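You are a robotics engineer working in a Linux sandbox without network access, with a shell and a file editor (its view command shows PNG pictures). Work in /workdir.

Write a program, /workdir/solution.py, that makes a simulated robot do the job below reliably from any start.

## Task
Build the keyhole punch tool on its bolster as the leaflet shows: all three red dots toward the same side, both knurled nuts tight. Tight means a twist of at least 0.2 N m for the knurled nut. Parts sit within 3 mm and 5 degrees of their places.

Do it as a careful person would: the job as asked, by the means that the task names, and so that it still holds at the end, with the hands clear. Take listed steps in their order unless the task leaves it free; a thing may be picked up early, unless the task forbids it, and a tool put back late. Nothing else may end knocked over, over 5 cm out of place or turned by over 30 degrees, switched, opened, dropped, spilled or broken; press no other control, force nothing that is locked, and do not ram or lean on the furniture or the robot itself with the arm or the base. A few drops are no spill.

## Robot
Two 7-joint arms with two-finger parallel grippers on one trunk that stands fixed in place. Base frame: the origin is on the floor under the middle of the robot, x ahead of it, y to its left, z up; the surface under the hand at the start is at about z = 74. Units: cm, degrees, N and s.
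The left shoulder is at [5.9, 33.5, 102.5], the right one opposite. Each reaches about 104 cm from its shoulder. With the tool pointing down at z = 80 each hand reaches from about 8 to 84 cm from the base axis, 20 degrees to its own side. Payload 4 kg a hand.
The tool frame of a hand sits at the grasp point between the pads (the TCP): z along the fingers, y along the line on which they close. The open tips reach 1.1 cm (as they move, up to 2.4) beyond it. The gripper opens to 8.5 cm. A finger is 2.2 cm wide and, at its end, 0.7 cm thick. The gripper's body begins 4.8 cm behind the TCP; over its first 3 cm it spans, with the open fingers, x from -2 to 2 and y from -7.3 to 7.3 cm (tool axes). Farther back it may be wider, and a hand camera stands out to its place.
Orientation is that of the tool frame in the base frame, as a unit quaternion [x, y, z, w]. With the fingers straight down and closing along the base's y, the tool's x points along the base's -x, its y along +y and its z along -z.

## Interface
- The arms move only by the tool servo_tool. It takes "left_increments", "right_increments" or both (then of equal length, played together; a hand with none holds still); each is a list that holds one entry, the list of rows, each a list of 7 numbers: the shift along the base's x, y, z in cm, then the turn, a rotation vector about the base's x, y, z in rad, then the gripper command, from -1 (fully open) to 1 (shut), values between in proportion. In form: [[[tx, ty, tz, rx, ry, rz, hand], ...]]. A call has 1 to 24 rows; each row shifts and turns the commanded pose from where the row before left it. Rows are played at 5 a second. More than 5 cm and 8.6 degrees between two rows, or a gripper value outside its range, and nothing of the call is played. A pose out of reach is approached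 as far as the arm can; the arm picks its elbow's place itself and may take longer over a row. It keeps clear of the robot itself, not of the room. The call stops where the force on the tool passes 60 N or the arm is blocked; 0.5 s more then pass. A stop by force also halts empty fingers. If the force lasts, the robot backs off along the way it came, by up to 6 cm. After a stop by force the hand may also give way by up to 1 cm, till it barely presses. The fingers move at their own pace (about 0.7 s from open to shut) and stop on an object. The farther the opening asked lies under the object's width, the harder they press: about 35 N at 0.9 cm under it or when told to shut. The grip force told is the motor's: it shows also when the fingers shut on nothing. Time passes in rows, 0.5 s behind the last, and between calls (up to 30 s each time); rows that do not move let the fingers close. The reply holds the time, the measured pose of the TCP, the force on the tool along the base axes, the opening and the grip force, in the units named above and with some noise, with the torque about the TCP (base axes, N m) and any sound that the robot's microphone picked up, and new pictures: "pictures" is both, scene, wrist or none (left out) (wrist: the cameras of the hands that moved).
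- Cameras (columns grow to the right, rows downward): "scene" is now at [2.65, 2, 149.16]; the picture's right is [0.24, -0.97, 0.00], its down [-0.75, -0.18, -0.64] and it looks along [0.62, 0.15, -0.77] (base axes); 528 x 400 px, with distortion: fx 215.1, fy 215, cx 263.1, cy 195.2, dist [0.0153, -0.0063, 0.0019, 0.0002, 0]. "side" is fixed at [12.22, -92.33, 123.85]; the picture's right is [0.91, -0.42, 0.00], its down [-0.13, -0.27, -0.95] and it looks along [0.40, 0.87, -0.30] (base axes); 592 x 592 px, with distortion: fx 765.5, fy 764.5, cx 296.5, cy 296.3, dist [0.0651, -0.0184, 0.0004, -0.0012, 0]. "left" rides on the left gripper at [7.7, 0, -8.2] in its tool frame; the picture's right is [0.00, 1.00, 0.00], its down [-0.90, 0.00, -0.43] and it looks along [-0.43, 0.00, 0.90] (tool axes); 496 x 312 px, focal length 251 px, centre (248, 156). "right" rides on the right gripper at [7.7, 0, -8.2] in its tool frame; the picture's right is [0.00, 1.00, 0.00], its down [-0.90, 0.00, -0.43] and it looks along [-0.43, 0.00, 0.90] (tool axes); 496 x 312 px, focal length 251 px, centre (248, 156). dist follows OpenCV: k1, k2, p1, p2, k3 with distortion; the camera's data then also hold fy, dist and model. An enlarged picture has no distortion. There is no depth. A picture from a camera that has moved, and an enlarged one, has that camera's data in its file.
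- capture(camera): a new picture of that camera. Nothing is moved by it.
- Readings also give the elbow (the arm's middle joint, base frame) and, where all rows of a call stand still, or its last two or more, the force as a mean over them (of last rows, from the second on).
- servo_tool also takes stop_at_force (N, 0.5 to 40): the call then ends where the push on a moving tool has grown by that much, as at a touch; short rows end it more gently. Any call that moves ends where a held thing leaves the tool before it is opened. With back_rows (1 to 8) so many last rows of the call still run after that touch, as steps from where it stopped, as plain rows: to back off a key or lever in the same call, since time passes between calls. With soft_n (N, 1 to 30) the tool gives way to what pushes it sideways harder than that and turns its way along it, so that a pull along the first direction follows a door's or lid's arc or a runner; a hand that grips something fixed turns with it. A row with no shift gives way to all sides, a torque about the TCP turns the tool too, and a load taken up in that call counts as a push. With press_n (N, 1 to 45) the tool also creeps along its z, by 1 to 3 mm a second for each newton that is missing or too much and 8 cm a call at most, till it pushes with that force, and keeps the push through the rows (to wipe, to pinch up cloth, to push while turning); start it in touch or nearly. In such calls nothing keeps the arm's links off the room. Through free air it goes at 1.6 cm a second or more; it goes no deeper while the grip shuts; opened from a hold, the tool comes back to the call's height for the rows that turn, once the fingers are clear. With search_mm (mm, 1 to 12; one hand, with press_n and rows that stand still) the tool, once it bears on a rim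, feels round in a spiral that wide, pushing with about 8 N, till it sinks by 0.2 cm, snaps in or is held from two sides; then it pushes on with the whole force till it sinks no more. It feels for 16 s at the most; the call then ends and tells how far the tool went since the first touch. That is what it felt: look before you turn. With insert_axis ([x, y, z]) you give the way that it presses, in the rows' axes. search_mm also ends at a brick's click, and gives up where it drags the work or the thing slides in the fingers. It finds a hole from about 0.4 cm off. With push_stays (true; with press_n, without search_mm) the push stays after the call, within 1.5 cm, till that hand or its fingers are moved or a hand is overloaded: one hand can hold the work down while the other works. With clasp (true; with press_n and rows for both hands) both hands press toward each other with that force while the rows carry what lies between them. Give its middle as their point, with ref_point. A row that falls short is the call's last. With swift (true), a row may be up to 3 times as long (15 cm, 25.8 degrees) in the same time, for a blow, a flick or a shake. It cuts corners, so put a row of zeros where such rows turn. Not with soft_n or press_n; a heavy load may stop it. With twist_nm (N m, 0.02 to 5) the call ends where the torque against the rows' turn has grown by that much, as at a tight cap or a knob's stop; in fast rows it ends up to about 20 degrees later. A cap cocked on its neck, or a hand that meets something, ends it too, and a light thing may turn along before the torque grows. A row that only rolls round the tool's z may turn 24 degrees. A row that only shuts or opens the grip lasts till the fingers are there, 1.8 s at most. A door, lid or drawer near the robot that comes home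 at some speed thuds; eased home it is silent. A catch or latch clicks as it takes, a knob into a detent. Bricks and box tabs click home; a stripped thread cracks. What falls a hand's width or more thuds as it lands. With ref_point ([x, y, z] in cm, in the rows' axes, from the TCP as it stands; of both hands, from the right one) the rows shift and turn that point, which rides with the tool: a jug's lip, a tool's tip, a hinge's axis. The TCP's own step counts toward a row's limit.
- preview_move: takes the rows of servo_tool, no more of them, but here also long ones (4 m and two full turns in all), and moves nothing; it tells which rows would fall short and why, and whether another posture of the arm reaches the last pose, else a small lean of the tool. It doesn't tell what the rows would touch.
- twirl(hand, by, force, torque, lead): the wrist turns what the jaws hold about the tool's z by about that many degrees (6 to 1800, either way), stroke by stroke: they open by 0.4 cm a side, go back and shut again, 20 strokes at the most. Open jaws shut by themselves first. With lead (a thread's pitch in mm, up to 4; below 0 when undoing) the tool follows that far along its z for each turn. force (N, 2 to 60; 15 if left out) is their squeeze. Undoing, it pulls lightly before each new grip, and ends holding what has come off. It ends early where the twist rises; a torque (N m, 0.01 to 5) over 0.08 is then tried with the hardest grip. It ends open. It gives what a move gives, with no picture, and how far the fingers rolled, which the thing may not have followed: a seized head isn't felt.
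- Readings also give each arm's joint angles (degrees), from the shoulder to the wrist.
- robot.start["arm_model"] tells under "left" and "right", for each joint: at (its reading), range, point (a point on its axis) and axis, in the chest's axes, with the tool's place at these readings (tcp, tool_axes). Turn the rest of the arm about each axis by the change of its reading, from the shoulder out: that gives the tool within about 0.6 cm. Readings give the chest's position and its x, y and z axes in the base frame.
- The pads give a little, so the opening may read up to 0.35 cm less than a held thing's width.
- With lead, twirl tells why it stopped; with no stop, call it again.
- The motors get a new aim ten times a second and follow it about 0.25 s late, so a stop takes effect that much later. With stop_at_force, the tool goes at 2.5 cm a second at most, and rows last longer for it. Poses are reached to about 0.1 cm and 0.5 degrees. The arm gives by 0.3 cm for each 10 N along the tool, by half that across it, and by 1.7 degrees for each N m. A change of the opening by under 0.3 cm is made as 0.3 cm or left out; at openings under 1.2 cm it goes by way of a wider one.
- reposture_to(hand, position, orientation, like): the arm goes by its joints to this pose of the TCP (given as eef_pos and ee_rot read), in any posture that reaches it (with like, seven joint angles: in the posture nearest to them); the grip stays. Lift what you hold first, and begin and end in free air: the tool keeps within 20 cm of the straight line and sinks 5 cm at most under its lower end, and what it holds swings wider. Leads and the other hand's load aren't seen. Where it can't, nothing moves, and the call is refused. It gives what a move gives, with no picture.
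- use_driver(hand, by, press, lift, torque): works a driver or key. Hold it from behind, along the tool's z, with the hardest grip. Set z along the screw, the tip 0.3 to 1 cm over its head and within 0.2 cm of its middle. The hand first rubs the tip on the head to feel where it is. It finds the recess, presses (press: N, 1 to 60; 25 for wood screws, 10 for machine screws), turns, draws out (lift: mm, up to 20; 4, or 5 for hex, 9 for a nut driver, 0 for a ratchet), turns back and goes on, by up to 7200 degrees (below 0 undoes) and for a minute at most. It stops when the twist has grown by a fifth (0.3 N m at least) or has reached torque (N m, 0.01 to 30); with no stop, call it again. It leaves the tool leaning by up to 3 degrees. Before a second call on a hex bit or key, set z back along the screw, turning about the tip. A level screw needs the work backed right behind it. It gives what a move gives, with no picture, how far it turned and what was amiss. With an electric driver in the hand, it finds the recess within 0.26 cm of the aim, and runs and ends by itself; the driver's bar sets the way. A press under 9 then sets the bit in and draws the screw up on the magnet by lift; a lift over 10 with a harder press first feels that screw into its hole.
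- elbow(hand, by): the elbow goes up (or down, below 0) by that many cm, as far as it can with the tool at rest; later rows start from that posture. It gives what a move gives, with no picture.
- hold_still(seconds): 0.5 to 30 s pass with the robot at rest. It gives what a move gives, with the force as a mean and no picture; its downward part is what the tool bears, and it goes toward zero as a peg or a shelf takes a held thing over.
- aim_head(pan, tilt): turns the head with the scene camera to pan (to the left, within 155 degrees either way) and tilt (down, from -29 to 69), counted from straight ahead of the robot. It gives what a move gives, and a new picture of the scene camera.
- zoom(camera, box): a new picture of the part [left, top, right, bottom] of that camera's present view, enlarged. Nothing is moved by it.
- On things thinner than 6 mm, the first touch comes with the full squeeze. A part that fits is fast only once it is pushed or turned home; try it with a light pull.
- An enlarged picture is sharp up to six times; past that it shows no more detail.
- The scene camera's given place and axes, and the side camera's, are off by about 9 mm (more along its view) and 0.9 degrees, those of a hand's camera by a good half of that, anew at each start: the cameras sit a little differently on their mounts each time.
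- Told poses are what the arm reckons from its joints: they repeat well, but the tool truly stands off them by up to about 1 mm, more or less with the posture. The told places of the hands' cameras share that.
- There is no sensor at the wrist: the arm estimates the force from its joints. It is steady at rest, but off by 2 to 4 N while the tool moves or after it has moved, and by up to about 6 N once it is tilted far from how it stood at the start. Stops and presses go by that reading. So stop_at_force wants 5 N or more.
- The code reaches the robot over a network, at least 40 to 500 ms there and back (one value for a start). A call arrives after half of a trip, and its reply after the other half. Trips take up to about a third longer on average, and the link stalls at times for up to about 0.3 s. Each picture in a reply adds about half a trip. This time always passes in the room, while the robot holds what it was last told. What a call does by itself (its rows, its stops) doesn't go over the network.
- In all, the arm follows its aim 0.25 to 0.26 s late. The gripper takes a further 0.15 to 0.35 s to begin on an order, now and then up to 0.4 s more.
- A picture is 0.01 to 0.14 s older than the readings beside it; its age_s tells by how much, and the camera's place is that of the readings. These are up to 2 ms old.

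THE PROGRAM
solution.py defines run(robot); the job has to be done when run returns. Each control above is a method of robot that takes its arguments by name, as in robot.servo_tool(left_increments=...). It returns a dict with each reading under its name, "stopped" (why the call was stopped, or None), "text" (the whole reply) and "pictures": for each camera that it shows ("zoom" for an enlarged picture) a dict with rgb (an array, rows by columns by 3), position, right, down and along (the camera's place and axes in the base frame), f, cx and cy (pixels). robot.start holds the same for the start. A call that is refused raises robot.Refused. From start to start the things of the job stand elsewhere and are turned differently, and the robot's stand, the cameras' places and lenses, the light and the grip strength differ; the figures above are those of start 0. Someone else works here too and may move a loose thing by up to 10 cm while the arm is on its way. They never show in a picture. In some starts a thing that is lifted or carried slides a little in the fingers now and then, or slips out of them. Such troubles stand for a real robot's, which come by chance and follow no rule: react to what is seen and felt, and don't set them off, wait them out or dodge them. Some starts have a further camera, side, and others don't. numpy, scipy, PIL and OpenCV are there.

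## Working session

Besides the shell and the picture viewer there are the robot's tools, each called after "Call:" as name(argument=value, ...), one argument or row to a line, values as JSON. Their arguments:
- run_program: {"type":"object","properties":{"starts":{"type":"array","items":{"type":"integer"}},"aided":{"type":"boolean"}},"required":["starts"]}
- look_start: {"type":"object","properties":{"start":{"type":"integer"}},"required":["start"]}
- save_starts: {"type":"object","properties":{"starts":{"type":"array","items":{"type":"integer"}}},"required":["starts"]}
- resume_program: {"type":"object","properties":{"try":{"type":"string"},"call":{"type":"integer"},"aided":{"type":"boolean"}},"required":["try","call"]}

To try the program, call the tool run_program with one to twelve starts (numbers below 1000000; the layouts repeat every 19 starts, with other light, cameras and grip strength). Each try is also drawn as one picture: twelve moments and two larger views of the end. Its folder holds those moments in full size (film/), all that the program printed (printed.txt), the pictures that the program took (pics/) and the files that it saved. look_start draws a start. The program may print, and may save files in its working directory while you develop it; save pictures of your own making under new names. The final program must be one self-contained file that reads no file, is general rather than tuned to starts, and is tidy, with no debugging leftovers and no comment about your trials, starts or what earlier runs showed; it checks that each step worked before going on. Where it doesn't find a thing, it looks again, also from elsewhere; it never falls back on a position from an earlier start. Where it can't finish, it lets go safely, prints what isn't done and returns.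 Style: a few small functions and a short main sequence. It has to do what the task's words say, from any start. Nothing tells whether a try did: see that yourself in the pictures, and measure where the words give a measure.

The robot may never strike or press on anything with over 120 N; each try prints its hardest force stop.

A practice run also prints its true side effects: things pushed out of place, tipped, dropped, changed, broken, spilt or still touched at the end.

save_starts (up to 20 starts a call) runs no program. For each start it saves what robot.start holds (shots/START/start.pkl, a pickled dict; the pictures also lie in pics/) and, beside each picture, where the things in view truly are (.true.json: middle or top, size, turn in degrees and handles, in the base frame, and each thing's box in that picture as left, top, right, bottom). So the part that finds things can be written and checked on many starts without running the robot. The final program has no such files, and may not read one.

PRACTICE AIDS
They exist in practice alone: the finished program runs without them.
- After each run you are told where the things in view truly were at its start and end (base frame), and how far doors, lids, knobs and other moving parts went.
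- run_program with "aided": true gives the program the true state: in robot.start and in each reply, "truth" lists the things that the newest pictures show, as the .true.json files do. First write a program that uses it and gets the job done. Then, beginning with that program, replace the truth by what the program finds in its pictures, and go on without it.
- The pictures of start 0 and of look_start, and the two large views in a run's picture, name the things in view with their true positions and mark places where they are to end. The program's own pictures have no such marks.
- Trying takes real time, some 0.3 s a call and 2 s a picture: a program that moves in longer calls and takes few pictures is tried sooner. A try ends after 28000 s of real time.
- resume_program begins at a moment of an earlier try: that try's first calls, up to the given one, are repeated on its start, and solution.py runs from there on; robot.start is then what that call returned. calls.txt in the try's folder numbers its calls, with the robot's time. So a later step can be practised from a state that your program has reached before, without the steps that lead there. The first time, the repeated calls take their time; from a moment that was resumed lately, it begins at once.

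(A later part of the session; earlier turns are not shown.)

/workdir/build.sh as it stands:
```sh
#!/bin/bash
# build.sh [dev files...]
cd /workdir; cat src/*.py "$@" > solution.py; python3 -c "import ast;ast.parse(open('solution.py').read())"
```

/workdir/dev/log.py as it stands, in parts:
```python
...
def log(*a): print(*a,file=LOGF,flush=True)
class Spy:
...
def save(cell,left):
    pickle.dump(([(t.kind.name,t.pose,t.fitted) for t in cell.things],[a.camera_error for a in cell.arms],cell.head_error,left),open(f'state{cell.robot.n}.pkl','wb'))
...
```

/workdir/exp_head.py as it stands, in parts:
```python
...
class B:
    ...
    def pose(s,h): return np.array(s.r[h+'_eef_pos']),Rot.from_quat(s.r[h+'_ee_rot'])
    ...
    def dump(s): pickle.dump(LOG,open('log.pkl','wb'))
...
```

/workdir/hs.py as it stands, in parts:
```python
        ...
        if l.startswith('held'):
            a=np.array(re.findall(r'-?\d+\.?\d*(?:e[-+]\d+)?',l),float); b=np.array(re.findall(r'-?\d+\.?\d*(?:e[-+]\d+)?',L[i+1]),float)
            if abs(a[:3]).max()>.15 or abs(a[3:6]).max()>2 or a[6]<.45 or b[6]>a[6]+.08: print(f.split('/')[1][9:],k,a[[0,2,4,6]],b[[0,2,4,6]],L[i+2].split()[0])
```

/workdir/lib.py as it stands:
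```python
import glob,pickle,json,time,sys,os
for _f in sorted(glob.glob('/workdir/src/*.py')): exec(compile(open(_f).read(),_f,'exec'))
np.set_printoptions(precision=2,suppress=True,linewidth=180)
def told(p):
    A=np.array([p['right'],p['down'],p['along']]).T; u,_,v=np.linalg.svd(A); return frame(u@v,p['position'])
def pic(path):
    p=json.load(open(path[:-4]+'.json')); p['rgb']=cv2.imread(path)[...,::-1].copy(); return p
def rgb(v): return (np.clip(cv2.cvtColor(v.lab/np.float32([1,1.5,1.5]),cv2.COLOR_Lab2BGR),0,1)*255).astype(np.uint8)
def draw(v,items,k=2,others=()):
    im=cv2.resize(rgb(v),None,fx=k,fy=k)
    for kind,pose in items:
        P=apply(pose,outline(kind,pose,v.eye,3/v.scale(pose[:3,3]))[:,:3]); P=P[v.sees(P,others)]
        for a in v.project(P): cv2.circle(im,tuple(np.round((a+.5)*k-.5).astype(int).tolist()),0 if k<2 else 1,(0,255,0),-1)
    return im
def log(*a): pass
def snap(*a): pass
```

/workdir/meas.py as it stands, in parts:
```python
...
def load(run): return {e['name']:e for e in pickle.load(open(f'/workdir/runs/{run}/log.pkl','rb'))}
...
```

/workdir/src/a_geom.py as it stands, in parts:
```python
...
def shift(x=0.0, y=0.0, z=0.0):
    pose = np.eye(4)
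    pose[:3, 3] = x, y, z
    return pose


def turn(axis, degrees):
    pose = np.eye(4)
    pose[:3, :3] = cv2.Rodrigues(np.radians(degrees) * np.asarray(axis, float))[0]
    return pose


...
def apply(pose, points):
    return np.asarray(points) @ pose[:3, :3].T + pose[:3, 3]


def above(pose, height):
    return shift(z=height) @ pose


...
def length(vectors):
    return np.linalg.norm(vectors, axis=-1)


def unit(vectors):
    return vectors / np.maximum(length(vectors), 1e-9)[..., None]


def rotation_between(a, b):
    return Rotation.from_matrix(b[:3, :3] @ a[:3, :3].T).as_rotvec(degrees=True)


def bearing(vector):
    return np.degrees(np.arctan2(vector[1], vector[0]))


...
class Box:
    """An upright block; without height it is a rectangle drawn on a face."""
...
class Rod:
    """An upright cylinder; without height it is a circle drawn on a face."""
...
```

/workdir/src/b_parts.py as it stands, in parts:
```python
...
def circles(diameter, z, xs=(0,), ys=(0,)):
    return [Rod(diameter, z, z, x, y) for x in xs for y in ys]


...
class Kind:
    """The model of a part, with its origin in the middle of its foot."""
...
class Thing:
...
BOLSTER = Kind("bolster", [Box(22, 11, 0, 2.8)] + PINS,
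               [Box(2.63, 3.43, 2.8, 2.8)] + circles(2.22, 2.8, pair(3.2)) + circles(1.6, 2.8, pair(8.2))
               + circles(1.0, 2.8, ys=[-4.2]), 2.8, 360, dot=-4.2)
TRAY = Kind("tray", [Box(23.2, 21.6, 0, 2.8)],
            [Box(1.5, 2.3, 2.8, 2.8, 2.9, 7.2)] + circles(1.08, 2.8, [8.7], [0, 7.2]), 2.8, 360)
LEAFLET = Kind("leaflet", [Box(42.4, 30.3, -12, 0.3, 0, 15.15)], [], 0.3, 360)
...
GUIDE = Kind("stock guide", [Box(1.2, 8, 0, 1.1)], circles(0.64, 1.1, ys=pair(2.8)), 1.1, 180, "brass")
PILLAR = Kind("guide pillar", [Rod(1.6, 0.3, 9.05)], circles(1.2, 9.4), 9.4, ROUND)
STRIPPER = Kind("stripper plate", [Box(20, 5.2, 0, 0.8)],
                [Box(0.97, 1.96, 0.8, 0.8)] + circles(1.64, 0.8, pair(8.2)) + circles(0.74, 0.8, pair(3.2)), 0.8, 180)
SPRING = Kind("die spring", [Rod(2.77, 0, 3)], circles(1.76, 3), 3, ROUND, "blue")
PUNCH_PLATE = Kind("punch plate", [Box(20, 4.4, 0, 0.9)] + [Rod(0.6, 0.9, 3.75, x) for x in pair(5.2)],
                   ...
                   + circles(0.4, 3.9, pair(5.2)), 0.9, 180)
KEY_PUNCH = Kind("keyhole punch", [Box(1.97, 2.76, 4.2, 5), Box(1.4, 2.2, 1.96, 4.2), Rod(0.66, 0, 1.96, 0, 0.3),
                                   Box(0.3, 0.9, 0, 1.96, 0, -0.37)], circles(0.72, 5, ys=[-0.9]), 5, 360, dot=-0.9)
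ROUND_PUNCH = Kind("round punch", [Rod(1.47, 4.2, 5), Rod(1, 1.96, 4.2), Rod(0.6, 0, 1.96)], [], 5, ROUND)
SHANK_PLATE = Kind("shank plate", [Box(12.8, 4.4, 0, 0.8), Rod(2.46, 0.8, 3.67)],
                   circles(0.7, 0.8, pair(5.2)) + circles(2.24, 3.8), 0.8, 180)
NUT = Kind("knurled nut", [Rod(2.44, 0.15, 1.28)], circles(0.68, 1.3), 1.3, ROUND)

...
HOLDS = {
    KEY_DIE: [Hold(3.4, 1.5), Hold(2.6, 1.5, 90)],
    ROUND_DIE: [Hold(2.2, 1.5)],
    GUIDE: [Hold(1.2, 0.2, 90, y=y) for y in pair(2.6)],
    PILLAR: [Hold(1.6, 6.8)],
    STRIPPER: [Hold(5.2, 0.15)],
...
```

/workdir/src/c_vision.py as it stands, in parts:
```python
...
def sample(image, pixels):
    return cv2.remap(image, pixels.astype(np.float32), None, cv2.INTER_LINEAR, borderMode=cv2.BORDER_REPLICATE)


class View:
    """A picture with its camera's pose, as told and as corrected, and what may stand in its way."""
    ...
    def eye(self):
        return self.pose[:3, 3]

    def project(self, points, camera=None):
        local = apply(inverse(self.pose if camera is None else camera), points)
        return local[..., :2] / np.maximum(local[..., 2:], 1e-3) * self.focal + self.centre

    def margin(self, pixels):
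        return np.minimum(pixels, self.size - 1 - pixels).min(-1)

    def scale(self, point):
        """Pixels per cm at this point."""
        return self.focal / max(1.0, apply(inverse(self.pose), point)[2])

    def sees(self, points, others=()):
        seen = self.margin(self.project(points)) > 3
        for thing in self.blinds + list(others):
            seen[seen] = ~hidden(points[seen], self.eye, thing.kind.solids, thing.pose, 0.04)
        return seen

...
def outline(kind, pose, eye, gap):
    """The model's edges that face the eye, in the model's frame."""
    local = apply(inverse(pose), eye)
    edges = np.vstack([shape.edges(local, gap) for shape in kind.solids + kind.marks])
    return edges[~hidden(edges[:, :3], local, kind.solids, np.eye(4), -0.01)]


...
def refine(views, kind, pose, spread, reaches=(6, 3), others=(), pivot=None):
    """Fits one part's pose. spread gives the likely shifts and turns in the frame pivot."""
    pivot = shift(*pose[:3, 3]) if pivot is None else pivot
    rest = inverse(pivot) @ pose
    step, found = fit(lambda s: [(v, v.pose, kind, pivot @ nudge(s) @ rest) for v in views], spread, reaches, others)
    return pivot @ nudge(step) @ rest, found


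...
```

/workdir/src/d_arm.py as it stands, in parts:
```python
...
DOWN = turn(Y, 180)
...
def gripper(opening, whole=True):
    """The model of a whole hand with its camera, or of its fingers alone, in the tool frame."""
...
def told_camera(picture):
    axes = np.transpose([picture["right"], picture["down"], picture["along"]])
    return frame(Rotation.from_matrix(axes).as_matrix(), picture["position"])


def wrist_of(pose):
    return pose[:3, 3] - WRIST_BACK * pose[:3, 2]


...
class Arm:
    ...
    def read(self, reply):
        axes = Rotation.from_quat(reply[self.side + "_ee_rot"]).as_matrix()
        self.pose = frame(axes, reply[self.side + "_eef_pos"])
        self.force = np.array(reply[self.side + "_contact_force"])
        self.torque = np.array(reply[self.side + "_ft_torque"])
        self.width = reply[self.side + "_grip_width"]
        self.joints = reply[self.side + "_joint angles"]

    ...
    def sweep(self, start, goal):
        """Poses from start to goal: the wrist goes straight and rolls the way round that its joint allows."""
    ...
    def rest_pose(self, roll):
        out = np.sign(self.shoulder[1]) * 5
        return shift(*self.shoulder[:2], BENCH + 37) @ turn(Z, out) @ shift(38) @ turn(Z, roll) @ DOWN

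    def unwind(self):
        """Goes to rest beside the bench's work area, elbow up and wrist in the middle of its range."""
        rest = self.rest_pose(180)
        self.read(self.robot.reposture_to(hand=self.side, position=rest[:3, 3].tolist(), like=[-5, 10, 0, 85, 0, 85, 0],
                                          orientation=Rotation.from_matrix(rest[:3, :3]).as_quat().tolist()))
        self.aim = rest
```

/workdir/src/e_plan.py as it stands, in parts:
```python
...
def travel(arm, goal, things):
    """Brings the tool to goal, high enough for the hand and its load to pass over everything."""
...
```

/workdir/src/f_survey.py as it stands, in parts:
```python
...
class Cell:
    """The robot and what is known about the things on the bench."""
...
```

```bash
cd /workdir
cat > vw.py <<'E'
from lib import *
K={k.name:k for k in [*HOLDS,BOLSTER,TRAY,LEAFLET]}
def recs(d):
    out=[]
    if not os.path.exists(d+'/views.pkl'): return out
    with open(d+'/views.pkl','rb') as f:
        while 1:
            try: r=pickle.load(f)
            except Exception: break
            r['dir']=d; out.append(r)
    return out
def view(r):
    p=pic(f"{r['dir']}/pics/{r['call']:03d}_zoom.png")
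    return View(p,r['pose'],np.eye(4),[Thing(gripper(round(w,1),False),q) for w,q in r['fingers']],1+(p['f']>800))
def others(r): return [Thing(K[n],p) for n,p in r['others']]
def crop(r,kind,pose,size=330,overlay=True,oth=()):
    p=pic(f"{r['dir']}/pics/{r['call']:03d}_zoom.png"); v=View(p,r['pose'],np.eye(4),view(r).blinds)
    P=v.project(apply(pose,kind.hull)); c=(P.min(0)+P.max(0))/2; h=(P.max(0)-P.min(0)).max()*.6; k=size/2/h
    im=cv2.warpAffine(p['rgb'][...,::-1],np.array([[k,0,size/2-k*c[0]],[0,k,size/2-k*c[1]]]),(size,size),flags=cv2.INTER_CUBIC)
    if overlay:
        Q=apply(pose,outline(kind,pose,v.eye,9/k/v.scale(pose[:3,3]))[:,:3]); Q=Q[v.sees(Q,oth)]
        for a in v.project(Q): cv2.circle(im,tuple(np.round((a-c)*k+size/2).astype(int).tolist()),1,(0,255,0),-1)
    return im
def sheet(ims,cols,name):
    ims=ims+[ims[0]*0]*(-len(ims)%cols); cv2.imwrite(name,np.vstack([np.hstack(ims[i:i+cols]) for i in range(0,len(ims),cols)]))
E
python3 - <<'E'
from vw import *
R=recs('runs/012_start17'); ims=[]; seen=set()
for r in R:
    n=r['items'][0][0]
    if r['name']=='held' and n not in seen and 'plate' not in n:
        seen.add(n); ims.append(crop(r,K[n],r['extra'][1]))
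sheet(ims,4,'pics/a.png')
E
```

```text
Traceback (most recent call last):
  File "<stdin>", line 6, in <module>
  File "/workdir/vw.py", line 17, in crop
    p=pic(f"{r['dir']}/pics/{r['call']:03d}_zoom.png"); v=View(p,r['pose'],np.eye(4),view(r).blinds)
  File "/workdir/lib.py", line 7, in pic
    p=json.load(open(path[:-4]+'.json')); p['rgb']=cv2.imread(path)[...,::-1].copy(); return p
                ~~~~^^^^^^^^^^^^^^^^^^^
FileNotFoundError: [Errno 2] No such file or directory: 'runs/012_start17/pics/065_zoom.json'
```

View /workdir/pics/a.png

```text
The path /workdir/pics/a.png does not exist. Please provide a valid path.
```

```bash
cd /workdir && ls runs/012_start17/pics | tr '\n' ' ' | sed 's/_zoom//g; s/[0-9]*\.json //g' | cut -c1-900; echo; python3 - <<'E'
from vw import *
print([(r['name'][0],r['call']) for r in recs('runs/012_start17')][:40])
E
du -sh runs/012_start17; df -h . | tail -1
```

```text
000_left000_left.png 000_right000_right.png 000_scene000_scene.png 000_side000_side.png 005_scene005_scene.png 006.png 007.png 008.png 009.png 010.png 011.png 014.png 017.png 020.png 023.png 026.png 030.png 033.png 036.png 041.png 044.png 047_scene047_scene.png 048.png 049.png 050.png 051.png 052.png 053.png 056.png 058.png 064.png 066.png 075.png 078.png 084.png 085.png 091.png 093.png 095.png 104_scene104_scene.png 105.png 106.png 107.png 108.png 109.png 110.png 112.png 115.png 121.png 122.png 127.png 130.png 132.png 138.png 139.png 144.png 146.png 149.png 154.png 155.png 161.png 165.png 167.png 172.png 173.png 179.png 182.png 185.png 190.png 191.png 197.png 199.png 201.png 207.png 208.png 213.png 216.png 219.png 225.png 226.png 232.png 235.png 237.png 243.png 244.png 249.png 251.png 253.png 259.png 260.png 265.png 269.png 271.png 277.png 278.png 284.png 286.png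 288.png 293.png 294.png

[('l', 42), ('l', 44), ('h', 49), ('b', 50), ('l', 58), ('l', 60), ('h', 65), ('b', 66), ('d', 71), ('l', 73), ('l', 75), ('l', 90), ('l', 92), ('h', 97), ('b', 98), ('d', 103), ('l', 105), ('l', 107), ('h', 112), ('b', 113), ('d', 118), ('l', 120), ('l', 122), ('h', 127), ('b', 128), ('d', 133), ('l', 136), ('l', 138), ('h', 143), ('b', 144), ('d', 149), ('l', 152), ('l', 154), ('h', 159), ('b', 160), ('d', 165), ('l', 167), ('l', 169), ('h', 174), ('b', 175)]
34M	runs/012_start17
/dev/vda        252G  2.2G   79G   3% /
```

```bash
cd /workdir; sed -n '40,52p' runs/012_start17/calls.txt | cut -c1-140; grep -c zoom runs/012_start17/calls.txt; ls runs/012_start17/pics/*zoom.png | wc -l
```

```text
40 92.1 s zoom
41 126.7 s servo_tool
42 126.8 s zoom
43 128.8 s servo_tool
44 129.0 s zoom
45 132.8 s servo_tool
46 134.4 s servo_tool
47 136.7 s servo_tool
48 141.4 s servo_tool
49 141.6 s zoom
50 141.9 s zoom
51 143.9 s servo_tool
52 146.8 s servo_tool
121
121
```

```bash
cd /workdir && python3 - <<'E'
s=open('vw.py').read()
s=s.replace('''def view(r):''','''@lru_cache(None)
def zooms(d):
    calls=[int(l.split()[0]) for l in open(d+'/calls.txt') if l.split()[0].isdigit() and 'zoom' in l]
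    return dict(zip(calls,sorted(glob.glob(d+'/pics/*_zoom.png'),key=lambda f:int(f.split('/')[-1].split('_')[0]))))
def view(r):''').replace('''pic(f"{r['dir']}/pics/{r['call']:03d}_zoom.png")''',"pic(zooms(r['dir'])[r['call']])")
open('vw.py','w').write(s)
E
python3 - <<'E'
from vw import *
R=recs('runs/012_start17'); ims=[]; seen=set()
for r in R:
    n=r['items'][0][0]
    if r['name']=='held' and n not in seen and 'plate' not in n:
        seen.add(n); ims.append(crop(r,K[n],r['extra'][1]))
sheet(ims,4,'pics/a.png')
E
```

```text
(no output)
```

View /workdir/pics/a.png

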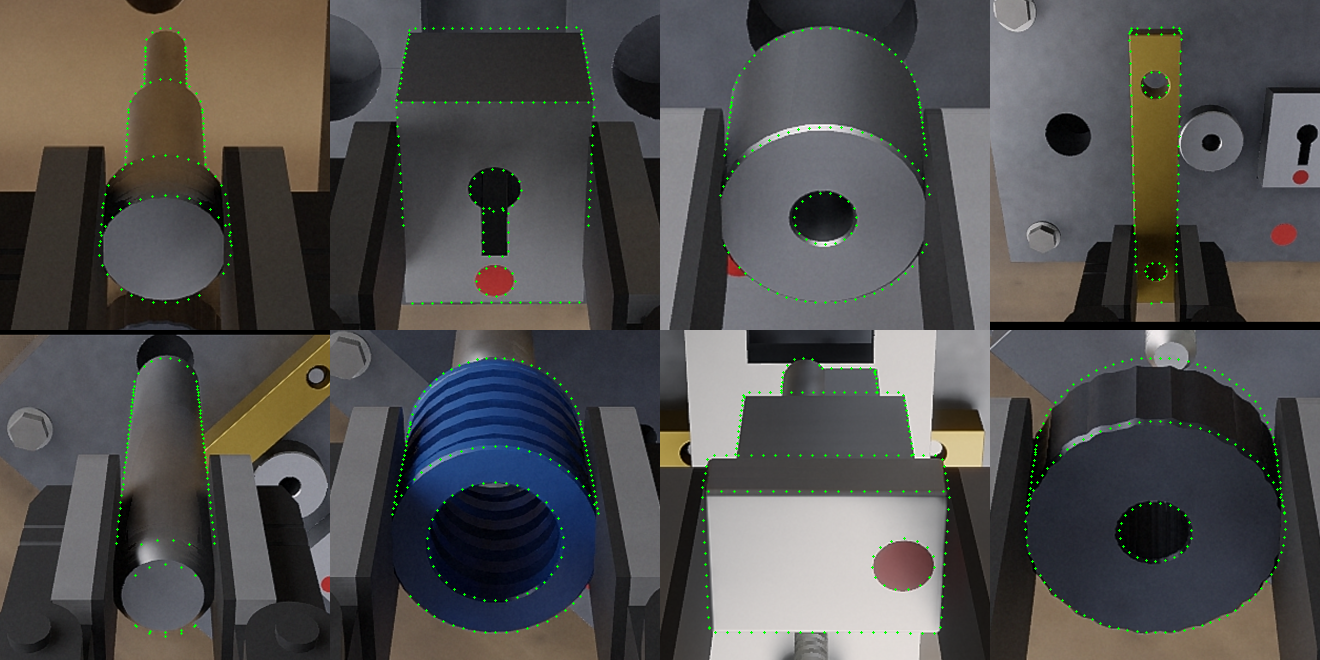

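```bash
cd /workdir && cat > m5.py <<'E'
from vw import *
R=[r for d in sorted(glob.glob('runs/012_*')) for r in recs(d)]
M={
'round punch':([1.47,4.2,4.94,1.36,1.0,1.96,0.6,0.0],lambda p:Kind('',[Rod(p[0],p[1],p[2]),Rod(p[4],p[5],4.2),Rod(p[6],p[7],p[5])],circles(p[3],5),5,0)),
'knurled nut':([2.44,0.3,1.28,0.68],lambda p:Kind('',[Rod(p[0],p[1],p[2])],circles(p[3],1.3),1.3,0)),
'round die':([2.18,0.15,2.18,0.64],lambda p:Kind('',[Rod(p[0],p[1],p[2])],circles(p[3],2.2),2.2,0)),
'die spring':([2.77,0,3,1.76],lambda p:Kind('',[Rod(p[0],p[1],p[2])],circles(p[3],max(3,p[2])),3,0)),
'guide pillar':([1.6,.3,9.05,1.2],lambda p:Kind('',[Rod(p[0],p[1],p[2])],circles(p[3],9.4),3,0)),
'keyhole punch':([1.97,2.76,4.2,5,1.4,2.2,1.96],lambda p:Kind('',[Box(*p[:4]),Box(p[4],p[5],p[6],4.2)]+KEY_PUNCH.solids[2:],KEY_PUNCH.marks,5,360)),
}
for n,(p,mk) in M.items():
    data=[]
    for i,r in enumerate(R):
        if r['items'][0][0]!=n: continue
        if r['name']=='held' and R[i-1]['name']=='look2': data.append((r,r['extra'][1],(0.06,.06,.02,.3,.3,.5)))
        elif r['name']=='look2': data.append((r,r['items'][0][1],(0.1,.1,.02,.2,.2,1)))
    data=[(view(r),q,s,others(r)) for r,q,s in data[:16]]
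    def sc(p):
        k=mk(p); return np.array([refine([v],k,q,s,(4,3),o)[1] for v,q,s,o in data])
    p=np.array(p,float); s0=sc(p); ok=s0>.5; best=s0[ok].mean(); b0=best
    for step in (.04,.02):
        for j in range(len(p)):
            for sg in (1,-1):
                while 1:
                    q=p.copy(); q[j]+=sg*step; s=sc(q)[ok].mean()
                    if s>best+.002: p,best=q,s
                    else: break
    print(n,p,round(b0,2),round(best,2),flush=True)
E
time python3 m5.py
```

```text
round punch [1.41 4.04 4.98 1.4  1.   1.96 0.6  0.  ] 0.61 0.73
knurled nut [2.44 0.32 1.28 0.7 ] 0.76 0.77
round die [2.18 0.15 2.18 0.64] 0.78 0.78
die spring [2.79 0.06 2.96 1.74] 0.75 0.81
guide pillar [1.6  0.24 9.09 1.2 ] 0.75 0.77
keyhole punch [1.97 2.76 4.24 4.96 1.38 2.2  2.  ] 0.68 0.71
real	0m18.799s
user	0m18.610s
sys	0m0.223s
```

```bash
cd /workdir && python3 - <<'E'
s=open('src/b_parts.py').read()
s=s.replace("Rod(1.47, 4.2, 5), Rod(1, 1.96, 4.2)","Rod(1.42, 4.1, 4.98), Rod(1, 1.96, 4.1)").replace("Rod(2.44, 0.15, 1.28)], circles(0.68","Rod(2.44, 0.3, 1.28)], circles(0.7")
s=s.replace("Rod(2.77, 0, 3)], circles(1.76, 3)","Rod(2.79, 0.06, 2.96)], circles(1.74, 3)").replace("Rod(1.6, 0.3, 9.05)","Rod(1.6, 0.25, 9.1)")
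s=s.replace("Box(1.97, 2.76, 4.2, 5), Box(1.4, 2.2, 1.96, 4.2), Rod(0.66, 0, 1.96, 0, 0.3)","Box(1.97, 2.76, 4.23, 4.97), Box(1.4, 2.2, 2, 4.23), Rod(0.66, 0, 2, 0, 0.3)").replace("Box(0.3, 0.9, 0, 1.96,","Box(0.3, 0.9, 0, 2,")
open('src/b_parts.py','w').write(s)
E
cat >> vw.py <<'E'
def state(d,i=-1): return pickle.load(open(sorted(glob.glob(d+'/state*.pkl'),key=lambda f:int(f.split('state')[-1][:-4]))[i],'rb'))
def overviews(d):
    he=state(d)[2]; Zs=zooms(d)
    calls=[int(l.split()[0]) for l in open(d+'/calls.txt') if 'aim_head' in l]
    return [(lambda c=c:[View(p,told_camera(p),he) for p in (pic(Zs[c+i]) for i in range(1,7))]) for c in calls]
E
python3 - <<'E'
from vw import *
def ortho(views,z=74.6,cell=.2):
    g=np.stack([*np.meshgrid(np.arange(100,28,-cell),np.arange(64,-64,-cell),indexing='ij')],-1); g=np.dstack([g,np.full(g.shape[:2],z)])
    px=[v.project(g) for v in views]; m=np.array([v.margin(p) for v,p in zip(views,px)])
    im=np.take_along_axis(np.array([sample(cv2.GaussianBlur(v.lab,(0,0),1),p) for v,p in zip(views,px)]),m.argmax(0)[None,...,None],0)[0]
    return im*(m.max(0)>0)[...,None]
ims=[]
for s in (7,8,0):
    O=overviews(f'runs/012_start{s}'); a,b=ortho(O[1]()),ortho(O[-1]())
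    ims.append((np.clip(cv2.cvtColor((b/[1,1.5,1.5]).astype(np.float32),cv2.COLOR_Lab2BGR),0,1)*255).astype(np.uint8))
    ims.append(np.clip(128+5*(b-a)[...,[2,0,0]],0,255).astype(np.uint8))
sheet(ims,2,'pics/a.png')
E
```

```text
(no output)
```

View /workdir/pics/a.png

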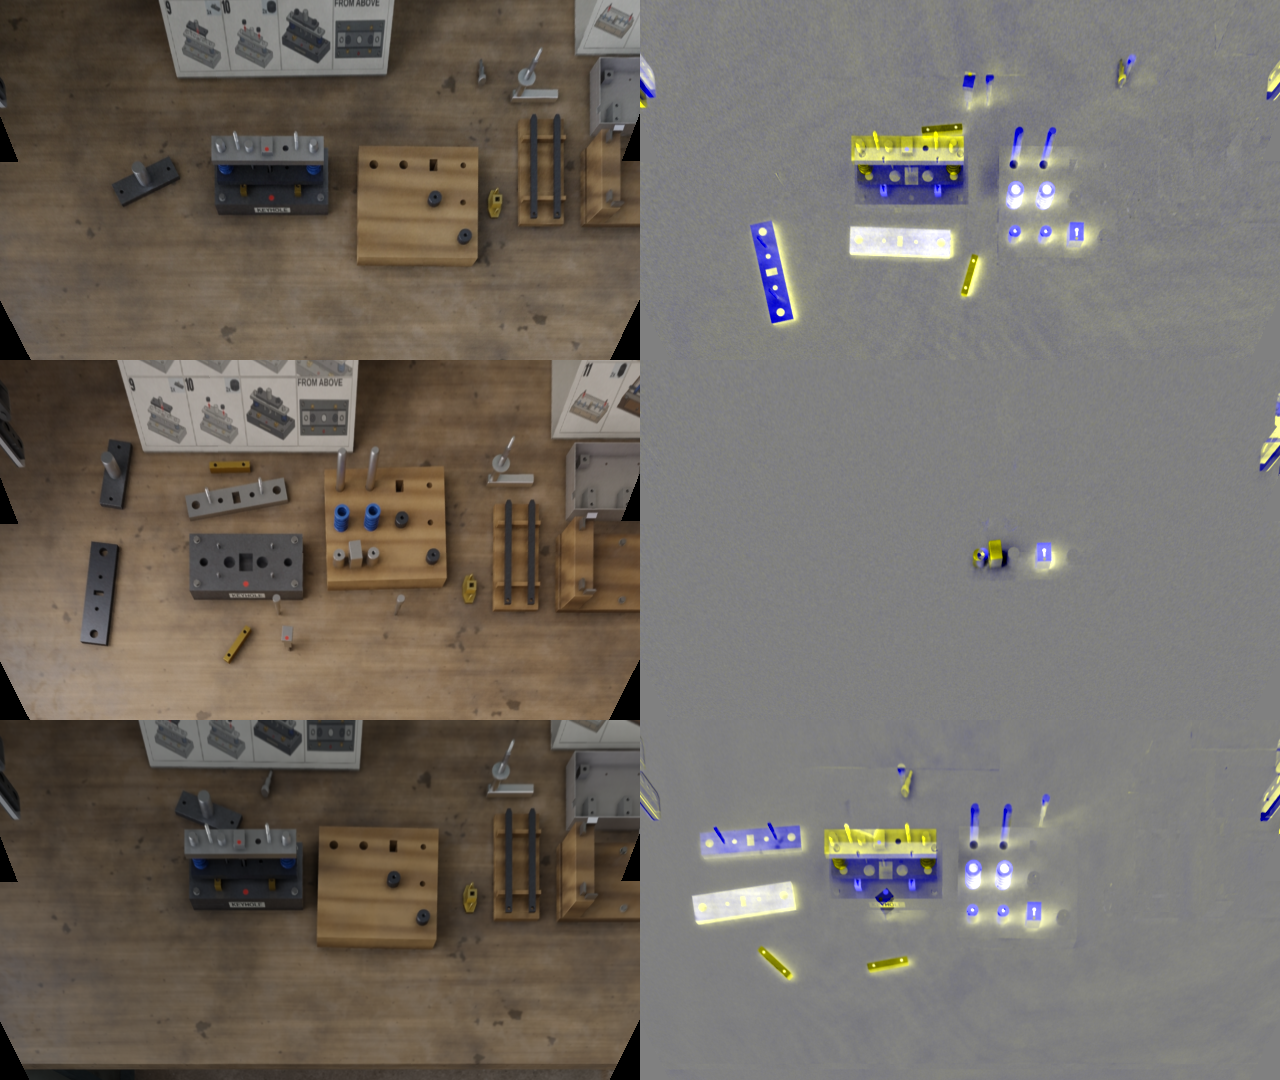

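```bash
cd /workdir && cat > dev/e4.py <<'E'

def run(robot):
    cell=Cell(robot); rng=np.random.default_rng(0); out=[]
    for arm in cell.arms: arm.unwind()
    for i in range(700):
        arm=cell.arms[i%2]; sg=np.sign(arm.shoulder[1])
        dist,az,lean,ld,roll=rng.uniform(42,72),-sg*rng.uniform(10,45),rng.choice([35,45,55]),rng.uniform(-180,180),rng.uniform(25,335)
        p=shift(*arm.shoulder[:2],79)@turn(Z,az)@shift(dist); P=p[:3,3]
        L=turn(apply(turn(Z,az+ld),-Y),lean)
        w=P-31*(L@DOWN)[:3,2]; d=length(w-arm.shoulder)
        if not 24<d<72: continue
        g=shift(*P)@L@turn(Z,roll+bearing(w-arm.shoulder))@DOWN
        way=arm.sweep(arm.aim,above(g,8)); way=[arm.aim]+[way[j] for j in sorted(set(np.linspace(0,len(way)-1,12).astype(int)))]+[g]
        rows=[[*(b-a)[:3,3].tolist(),*np.radians(rotation_between(a,b)).tolist(),-1] for a,b in zip(way,way[1:])]
        r=robot.preview_move(**{arm.side+'_increments':[rows]})
        out.append((arm.side,arm.shoulder,g,dist,lean,ld,roll,{k:v for k,v in r.items() if k!='pictures'}))
    pickle.dump(out,open('prev.pkl','wb'))
E
./build.sh dev/log.py dev/e4.py
```

```text
(no output)
```

Call:
run_program(
  starts=[16],
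  aided=true,
)

```text
start 16: the program ran to its end; ended at 144 s after 496 calls; force stops 0; side effects: none; picture: runs/013_start16/film.png
truly, at the start (base frame, cm): keyhole die middle [50.7, -19.0, 77.9], turned -93.0 degrees; keyhole punch middle [73.6, -19.6, 76.5], turned -123.0 degrees; stripper plate middle [49.2, 37.4, 74.4], turned -106.0 degrees; punch plate middle [72.1, 42.5, 75.9], turned -20.0 degrees; shank plate middle [70.7, 21.1, 75.9], turned 80.0 degrees; guide pillar middle [65.7, -8.1, 79.0], turned -93.0 degrees; round die middle [51.3, -7.4, 77.9], turned -93.0 degrees; stock guide middle [43.8, 19.1, 74.5], turned 77.0 degrees; die spring middle [58.5, -7.8, 78.3], turned -93.0 degrees; round punch middle [43.4, -3.4, 76.5], turned 59.0 degrees; guide pillar middle [65.4, -13.9, 79.0], turned -93.0 degrees; round die middle [51.0, -13.2, 77.9], turned -93.0 degrees; stock guide middle [46.6, 10.5, 74.5], turned -33.0 degrees; die spring middle [58.2, -13.6, 78.3], turned -93.0 degrees; round punch middle [48.6, -34.6, 76.5], turned 98.0 degrees; knurled nut middle [50.4, -24.8, 77.4], turned -93.0 degrees
truly, at the end (base frame, cm): keyhole die middle [50.7, -19.0, 77.9], turned -93.0 degrees; keyhole punch middle [73.6, -19.6, 76.5], turned -123.0 degrees; stripper plate middle [49.2, 37.4, 74.4], turned -106.0 degrees; punch plate middle [72.1, 42.5, 75.9], turned -20.0 degrees; shank plate middle [70.7, 21.1, 75.9], turned 80.0 degrees; guide pillar middle [65.7, -8.1, 79.0], turned -93.0 degrees; round die middle [51.3, -7.4, 77.9], turned -93.0 degrees; stock guide middle [43.8, 19.1, 74.5], turned 77.0 degrees; die spring middle [58.5, -7.8, 78.3], turned -93.0 degrees; round punch middle [43.4, -3.4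, 76.5], turned 59.0 degrees; guide pillar middle [65.4, -13.9, 79.0], turned -93.0 degrees; round die middle [51.0, -13.2, 77.9], turned -93.0 degrees; stock guide middle [46.6, 10.5, 74.5], turned -33.0 degrees; die spring middle [58.2, -13.6, 78.3], turned -93.0 degrees; round punch middle [48.6, -34.6, 76.5], turned 98.0 degrees; knurled nut middle [50.4, -24.8, 77.4], turned -93.0 degrees
```

```bash
cd /workdir && python3 - <<'E'
from lib import *
import re,collections
O=pickle.load(open('runs/013_start16/prev.pkl','rb'))
print(list(O[0][-1].keys())); 
C=collections.Counter(re.sub(r'-?\d+\.?\d*','N',o[-1]['text'].replace('left','S').replace('right','S'))[:170] for o in O)
for t,n in C.most_common(6): print(n,repr(t))
def wj(S,g):
    r=wrist_of(g)-S; d=length(r); u=r/d; n=unit(np.cross(Z,u))
    f=apply(turn(n,np.degrees(np.arccos((31.4**2+d*d-42.1**2)/(62.8*d)))),u); tz=g[:3,2]; b=unit(np.cross(f,tz))
    sa=lambda a,b,ax:np.degrees(np.arctan2(np.cross(a,b)@ax,a@b))
    return d,sa(n,b,f),np.degrees(np.arccos(f@tz)),sa(-b,g[:3,1],tz)
A=np.array([[*wj(o[1],o[2]),o[4],o[5],o[6],'every row is in reach' in o[-1]['text'],o[0]=='left'] for o in O])
np.save('prev.npy',A); print(len(A),A[:,7].mean())
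im=np.full((760,1140,3),255,np.uint8)
for k,(lo,hi) in enumerate(((0,30),(30,45),(45,60),(60,80),(80,100),(100,180))):
    x0,y0=190+380*(k%3),190+380*(k//3); cv2.rectangle(im,(x0-180,y0-180),(x0+180,y0+180),(0,0,0)); cv2.rectangle(im,(x0-90,y0-90),(x0+90,y0+90),(200,200,200)); cv2.putText(im,f'j6 {lo}-{hi}  x=j5 y=j7',(x0-170,y0-160),0,.5,(0,0,0))
    for a in A[(A[:,2]>=lo)&(A[:,2]<hi)]: cv2.circle(im,(int(x0+a[1]),int(y0+a[3])),4,(0,160,0) if a[7] else (0,0,255),-1 if a[8] else 1)
cv2.imwrite('pics/a.png',im)
E
```

```text
['stopped', 'text', 'every row is in reach', 'truth']
482 'every row is in reach'
7 'S hand would fall short: row N (row N: joint N at its end (N is at the shoulder); short by N cm and N degrees; another posture of the arm reaches the last pose)'
2 'S hand would fall short: row N, N, N (row N: joint N at its end (N is at the shoulder); short by N cm and N degrees; no clear posture reaches the last pose from here; it '
1 'S hand would fall short: row N, N, N (row N: joint N, N, N at its end (N is at the shoulder); short by N cm and N degrees; another posture of the arm reaches the last pos'
1 "S hand would fall short: row N (row N: the arm would meet the robot's body; short by N cm and N degrees; another posture of the arm reaches the last pose)"
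1 'S hand would fall short: row N, N (row N: joint N at its end (N is at the shoulder); short by N cm and N degrees; another posture of the arm reaches the last pose)'
494 0.9757085020242915
```

View /workdir/pics/a.png

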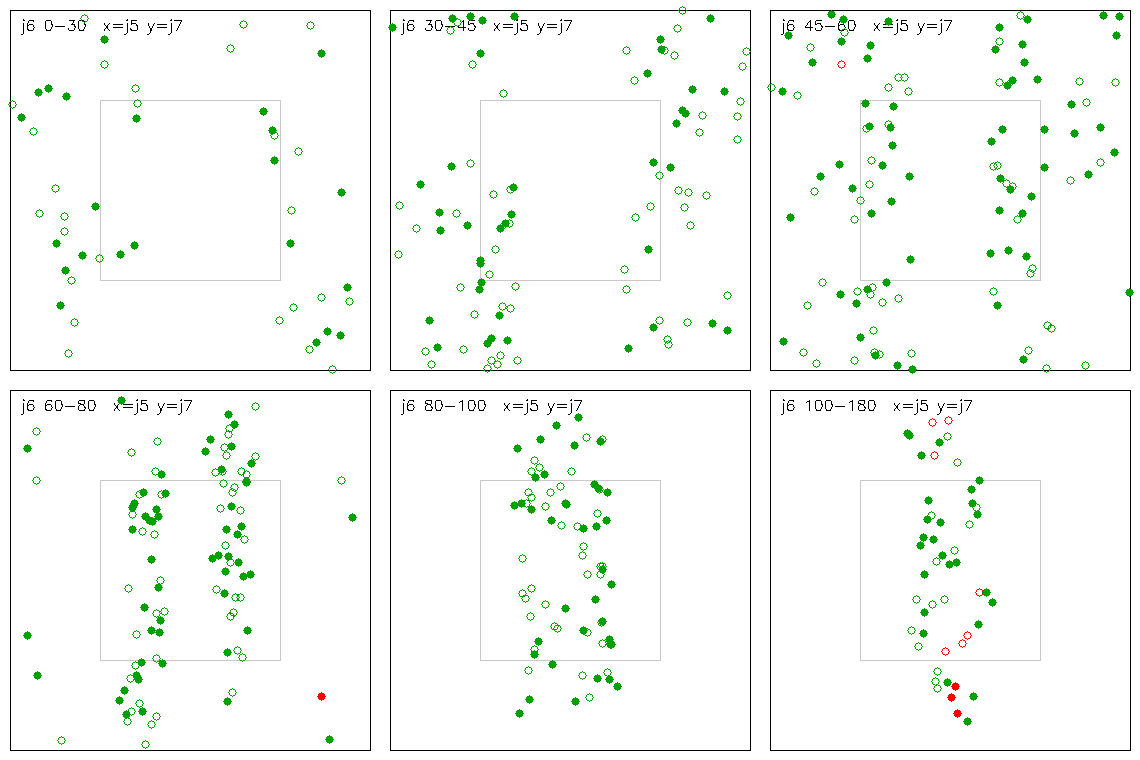

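```bash
cd /workdir && cat > dev/e5.py <<'E'

def wj(S,g):
    r=wrist_of(g)-S; d=length(r); u=r/d; n=unit(np.cross(Z,u))
    f=apply(turn(n,np.degrees(np.arccos((31.4**2+d*d-42.1**2)/(62.8*d)))),u); tz=g[:3,2]; b=unit(np.cross(f,tz))
    sa=lambda a,b,ax:np.degrees(np.arctan2(np.cross(a,b)@ax,a@b))
    return np.array([d,sa(n,b,f),np.degrees(np.arccos(f@tz)),sa(-b,g[:3,1],tz)])
def run(robot):
    robot=Spy(robot); cell=Cell(robot); rng=np.random.default_rng(0)
    for arm in cell.arms: arm.unwind()
    for arm in cell.arms:
      sg=np.sign(arm.shoulder[1]); n=0
      while n<24:
        P=np.array([rng.uniform(45,68),rng.uniform(-20,12),90]); tilt=(35,-55,-55,35)[n%4]
        g=shift(*P)@turn(Z,rng.uniform(0,360))@DOWN@turn(Y,-tilt)
        if not 28<length(wrist_of(g)-arm.shoulder)<70: continue
        j=wj(arm.shoulder,g)
        if j[2]>100 or abs(arm.roll(g)-180)>150 or abs(wrist_of(g)[1])>45 or wrist_of(g)[0]>72: continue
        n+=1
        try:
            travel(arm,g,[]); ok='ok'
        except Trouble: ok='HELD '+robot.last['text'][-150:].replace('\n',' ')
        log('T',arm.side[0],'high' if g[2,0]>0 else 'low ',round(arm.roll(g)),j.round(),np.round(arm.joints),round(robot.last[arm.side+'_elbow'][2]),ok)
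        if n%2==0 or ok!='ok':
            try: travel(arm,arm.rest_pose(180),[])
            except Trouble: log('T held on way back')
            if abs(np.array(arm.joints)[[2,4,6]]).max()>40: log('T   back',np.round(arm.joints))
            arm.unwind()
E
./build.sh dev/log.py dev/e5.py
```

```text
(no output)
```

Call:
run_program(
  starts=[0],
  aided=true,
)

```text
start 0: the program ran to its end; ended at 676 s after 195 calls; force stops 0; side effects: none; picture: runs/014_start0/film.png
truly, at the start (base frame, cm): keyhole die middle [58.3, -13.9, 77.9], turned -91.0 degrees; keyhole punch middle [61.1, 14.3, 76.5], turned -141.0 degrees; stripper plate middle [63.6, 43.4, 74.4], turned -82.0 degrees; punch plate middle [75.8, 41.9, 75.9], turned -86.0 degrees; shank plate middle [81.4, 22.4, 75.9], turned -113.0 degrees; guide pillar middle [72.9, -2.6, 79.0], turned -91.0 degrees; round die middle [58.5, -2.3, 77.9], turned -91.0 degrees; stock guide middle [51.4, 37.0, 74.5], turned 137.0 degrees; die spring middle [65.7, -2.4, 78.3], turned -91.0 degrees; round punch middle [79.7, -16.1, 76.5], turned -83.0 degrees; guide pillar middle [72.8, -8.4, 79.0], turned -91.0 degrees; round die middle [58.4, -8.1, 77.9], turned -91.0 degrees; stock guide middle [51.1, 14.4, 74.5], turned 11.0 degrees; die spring middle [65.6, -8.2, 78.3], turned -91.0 degrees; round punch middle [85.5, 11.2, 76.5], turned -31.0 degrees; knurled nut middle [58.2, -19.7, 77.4], turned -91.0 degrees
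truly, at the end (base frame, cm): keyhole die middle [58.3, -13.9, 77.9], turned -91.0 degrees; keyhole punch middle [61.1, 14.3, 76.5], turned -141.0 degrees; stripper plate middle [63.6, 43.4, 74.4], turned -82.0 degrees; punch plate middle [75.8, 41.9, 75.9], turned -86.0 degrees; shank plate middle [81.4, 22.4, 75.9], turned -113.0 degrees; guide pillar middle [72.9, -2.6, 79.0], turned -91.0 degrees; round die middle [58.5, -2.3, 77.9], turned -91.0 degrees; stock guide middle [51.4, 37.0, 74.5], turned 137.0 degrees; die spring middle [65.7, -2.4, 78.3], turned -91.0 degrees; round punch middle [79.7, -16.1, 76.5], turned -83.0 degrees; guide pillar middle [72.8, -8.4, 79.0], turned -91.0 degrees; round die middle [58.4, -8.1, 77.9], turned -91.0 degrees; stock guide middle [51.1, 14.4, 74.5], turned 11.0 degrees; die spring middle [65.6, -8.2, 78.3], turned -91.0 degrees; round punch middle [85.5, 11.2, 76.5], turned -31.0 degrees; knurled nut middle [58.2, -19.7, 77.4], turned -91.0 degrees
```

```bash
cd /workdir && grep '^T' runs/014_start0/log.txt | sed 's/\.//g; s/  */ /g' | cut -c1-220
```

```text
T l low 68 [63 39 57 92] [ 44 53 -21 64 57 64 84] 128 ok
T l high 248 [ 47 84 50 -135] [ 72 46 31 103 69 31 -129] 132 ok
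T l high 255 [ 38 87 52 -151] [ 76 37 22 122 84 39 -150] 136 ok
T l low 67 [53 46 47 82] [ 44 41 -20 89 60 55 74] 134 ok
T l low 252 [ 57 -35 73 -56] [ 16 44 -4 80 -32 71 -58] 133 ok
T l high 128 [ 48 -95 41 133] [ 4 45 -17 99 -88 30 133] 132 ok
T l high 135 [ 39 -116 40 153] [ 4 39 -20 118 60 -30 -18] 135 ok
T l low 298 [ 40 -60 36 -68] [ -1 28 -20 116 -48 28 -78] 140 ok
T l low 70 [44 53 42 69] [ 32 32 -22 107 64 51 62] 138 ok
T l high 223 [ 47 105 36 -137] [ 57 42 -6 103 107 39 -137] 133 ok
T back [-38 12 -40 84 8 87 -7]
T l high 224 [ 34 124 43 -161] [ 61 35 24 130 -45 -33 4] 137 ok
T l low 45 [47 54 30 90] [ 67 35 30 103 18 20 121] 137 ok
T back [ 41 12 60 86 -11 88 14]
T l low 292 [ 65 -38 60 -95] [ 19 54 1 58 -39 60 -94] 127 ok
T l high 96 [ 62 -62 68 115] [ 3 60 -19 65 -46 60 109] 124 ok
T l high 94 [ 55 -66 64 127] [-13 52 -19 84 -52 54 121] 129 ok
T l low 240 [ 58 -30 79 -48] [ 29 46 19 78 -41 84 -39] 132 ok
T l low 61 [41 59 36 70] [ 39 29 -22 114 69 44 62] 139 ok
T l high 107 [ 57 -71 56 119] [ 16 52 -8 79 -65 52 118] 128 ok
T l high 263 [ 49 72 59 -135] [ 84 47 33 100 52 40 -123] 131 ok
T l low 239 [ 64 -29 87 -52] [ 6 55 -18 60 -17 84 -59] 127 ok
T l low 96 [60 37 69 67] [ 34 49 -19 73 51 76 60] 130 ok
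T l high 215 [ 36 132 39 -161] [ 50 35 -13 125 130 45 -155] 137 ok
T l high 144 [ 48 -111 31 137] [ 13 44 -10 100 69 -26 -39] 133 ok
T l low 275 [ 63 -38 67 -79] [ -9 56 -33 63 -9 60 -95] 126 ok
T r low 42 [50 50 30 98] [ 9 36 1 96 -51 30 -96] 136 ok
T r high 149 [ 42 -129 33 153] [ 70 40 25 114 -35 -23 3] 135 ok
T back [30 10 44 86 -7 87 9]
T r high 160 [ 32 -154 40 171] [ 45 34 22 132 -12 -36 -10] 137 ok
T r low 325 [ 40 -68 21 -84] [ 38 26 14 116 55 15 95] 140 ok
T r low 246 [ 60 -32 79 -55] [ 25 48 -13 72 41 82 49] 131 ok
T r high 262 [ 41 79 56 -147] [-10 40 -21 115 -71 44 143] 135 ok
T r high 101 [ 48 -75 57 135] [ 58 45 27 101 60 41 -127] 132 ok
T r low 288 [ 60 -41 56 -85] [ 30 49 -21 73 58 63 77] 130 ok
T r low 268 [ 43 -46 52 -55] [ 30 30 -21 111 55 60 47] 139 ok
T r high 257 [ 49 76 56 -134] [ -4 44 -3 99 -74 54 134] 133 ok
T r high 279 [ 57 58 73 -130] [ -5 53 -18 80 -45 66 123] 128 ok
T r low 48 [41 64 28 77] [ 36 27 18 116 -71 36 -71] 140 ok
T r low 319 [ 52 -47 31 -102] [ 26 40 -17 92 62 38 93] 135 ok
T r high 267 [ 56 65 65 -127] [ 18 50 -6 84 -61 62 126] 129 ok
T r high 178 [ 39 -177 30 178] [ 31 37 -10 118 -11 -31 13] 136 ok
T r low 55 [51 50 38 87] [ 26 36 -0 96 -50 38 -86] 136 ok
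T r low 312 [ 38 -69 27 -72] [ 36 25 -15 120 74 33 68] 141 ok
T r high 267 [ 63 60 70 -116] [ -1 58 -9 65 -53 66 115] 125 ok
T r high 279 [ 58 57 75 -127] [-20 59 -35 75 -30 61 112] 125 ok
T r low 134 [62 24 90 40] [ 23 50 7 67 -28 90 -37] 130 ok
T r low 252 [ 68 -33 88 -67] [ 39 61 -16 45 46 91 62] 123 ok
T r high 89 [ 45 -69 61 142] [ 71 43 29 108 55 45 -133] 133 ok
T r high 190 [ 38 164 31 -172] [ -2 42 -34 120 -13 -32 33] 134 ok
T r low 78 [51 46 51 72] [ 24 37 3 94 -47 52 -70] 136 ok
```

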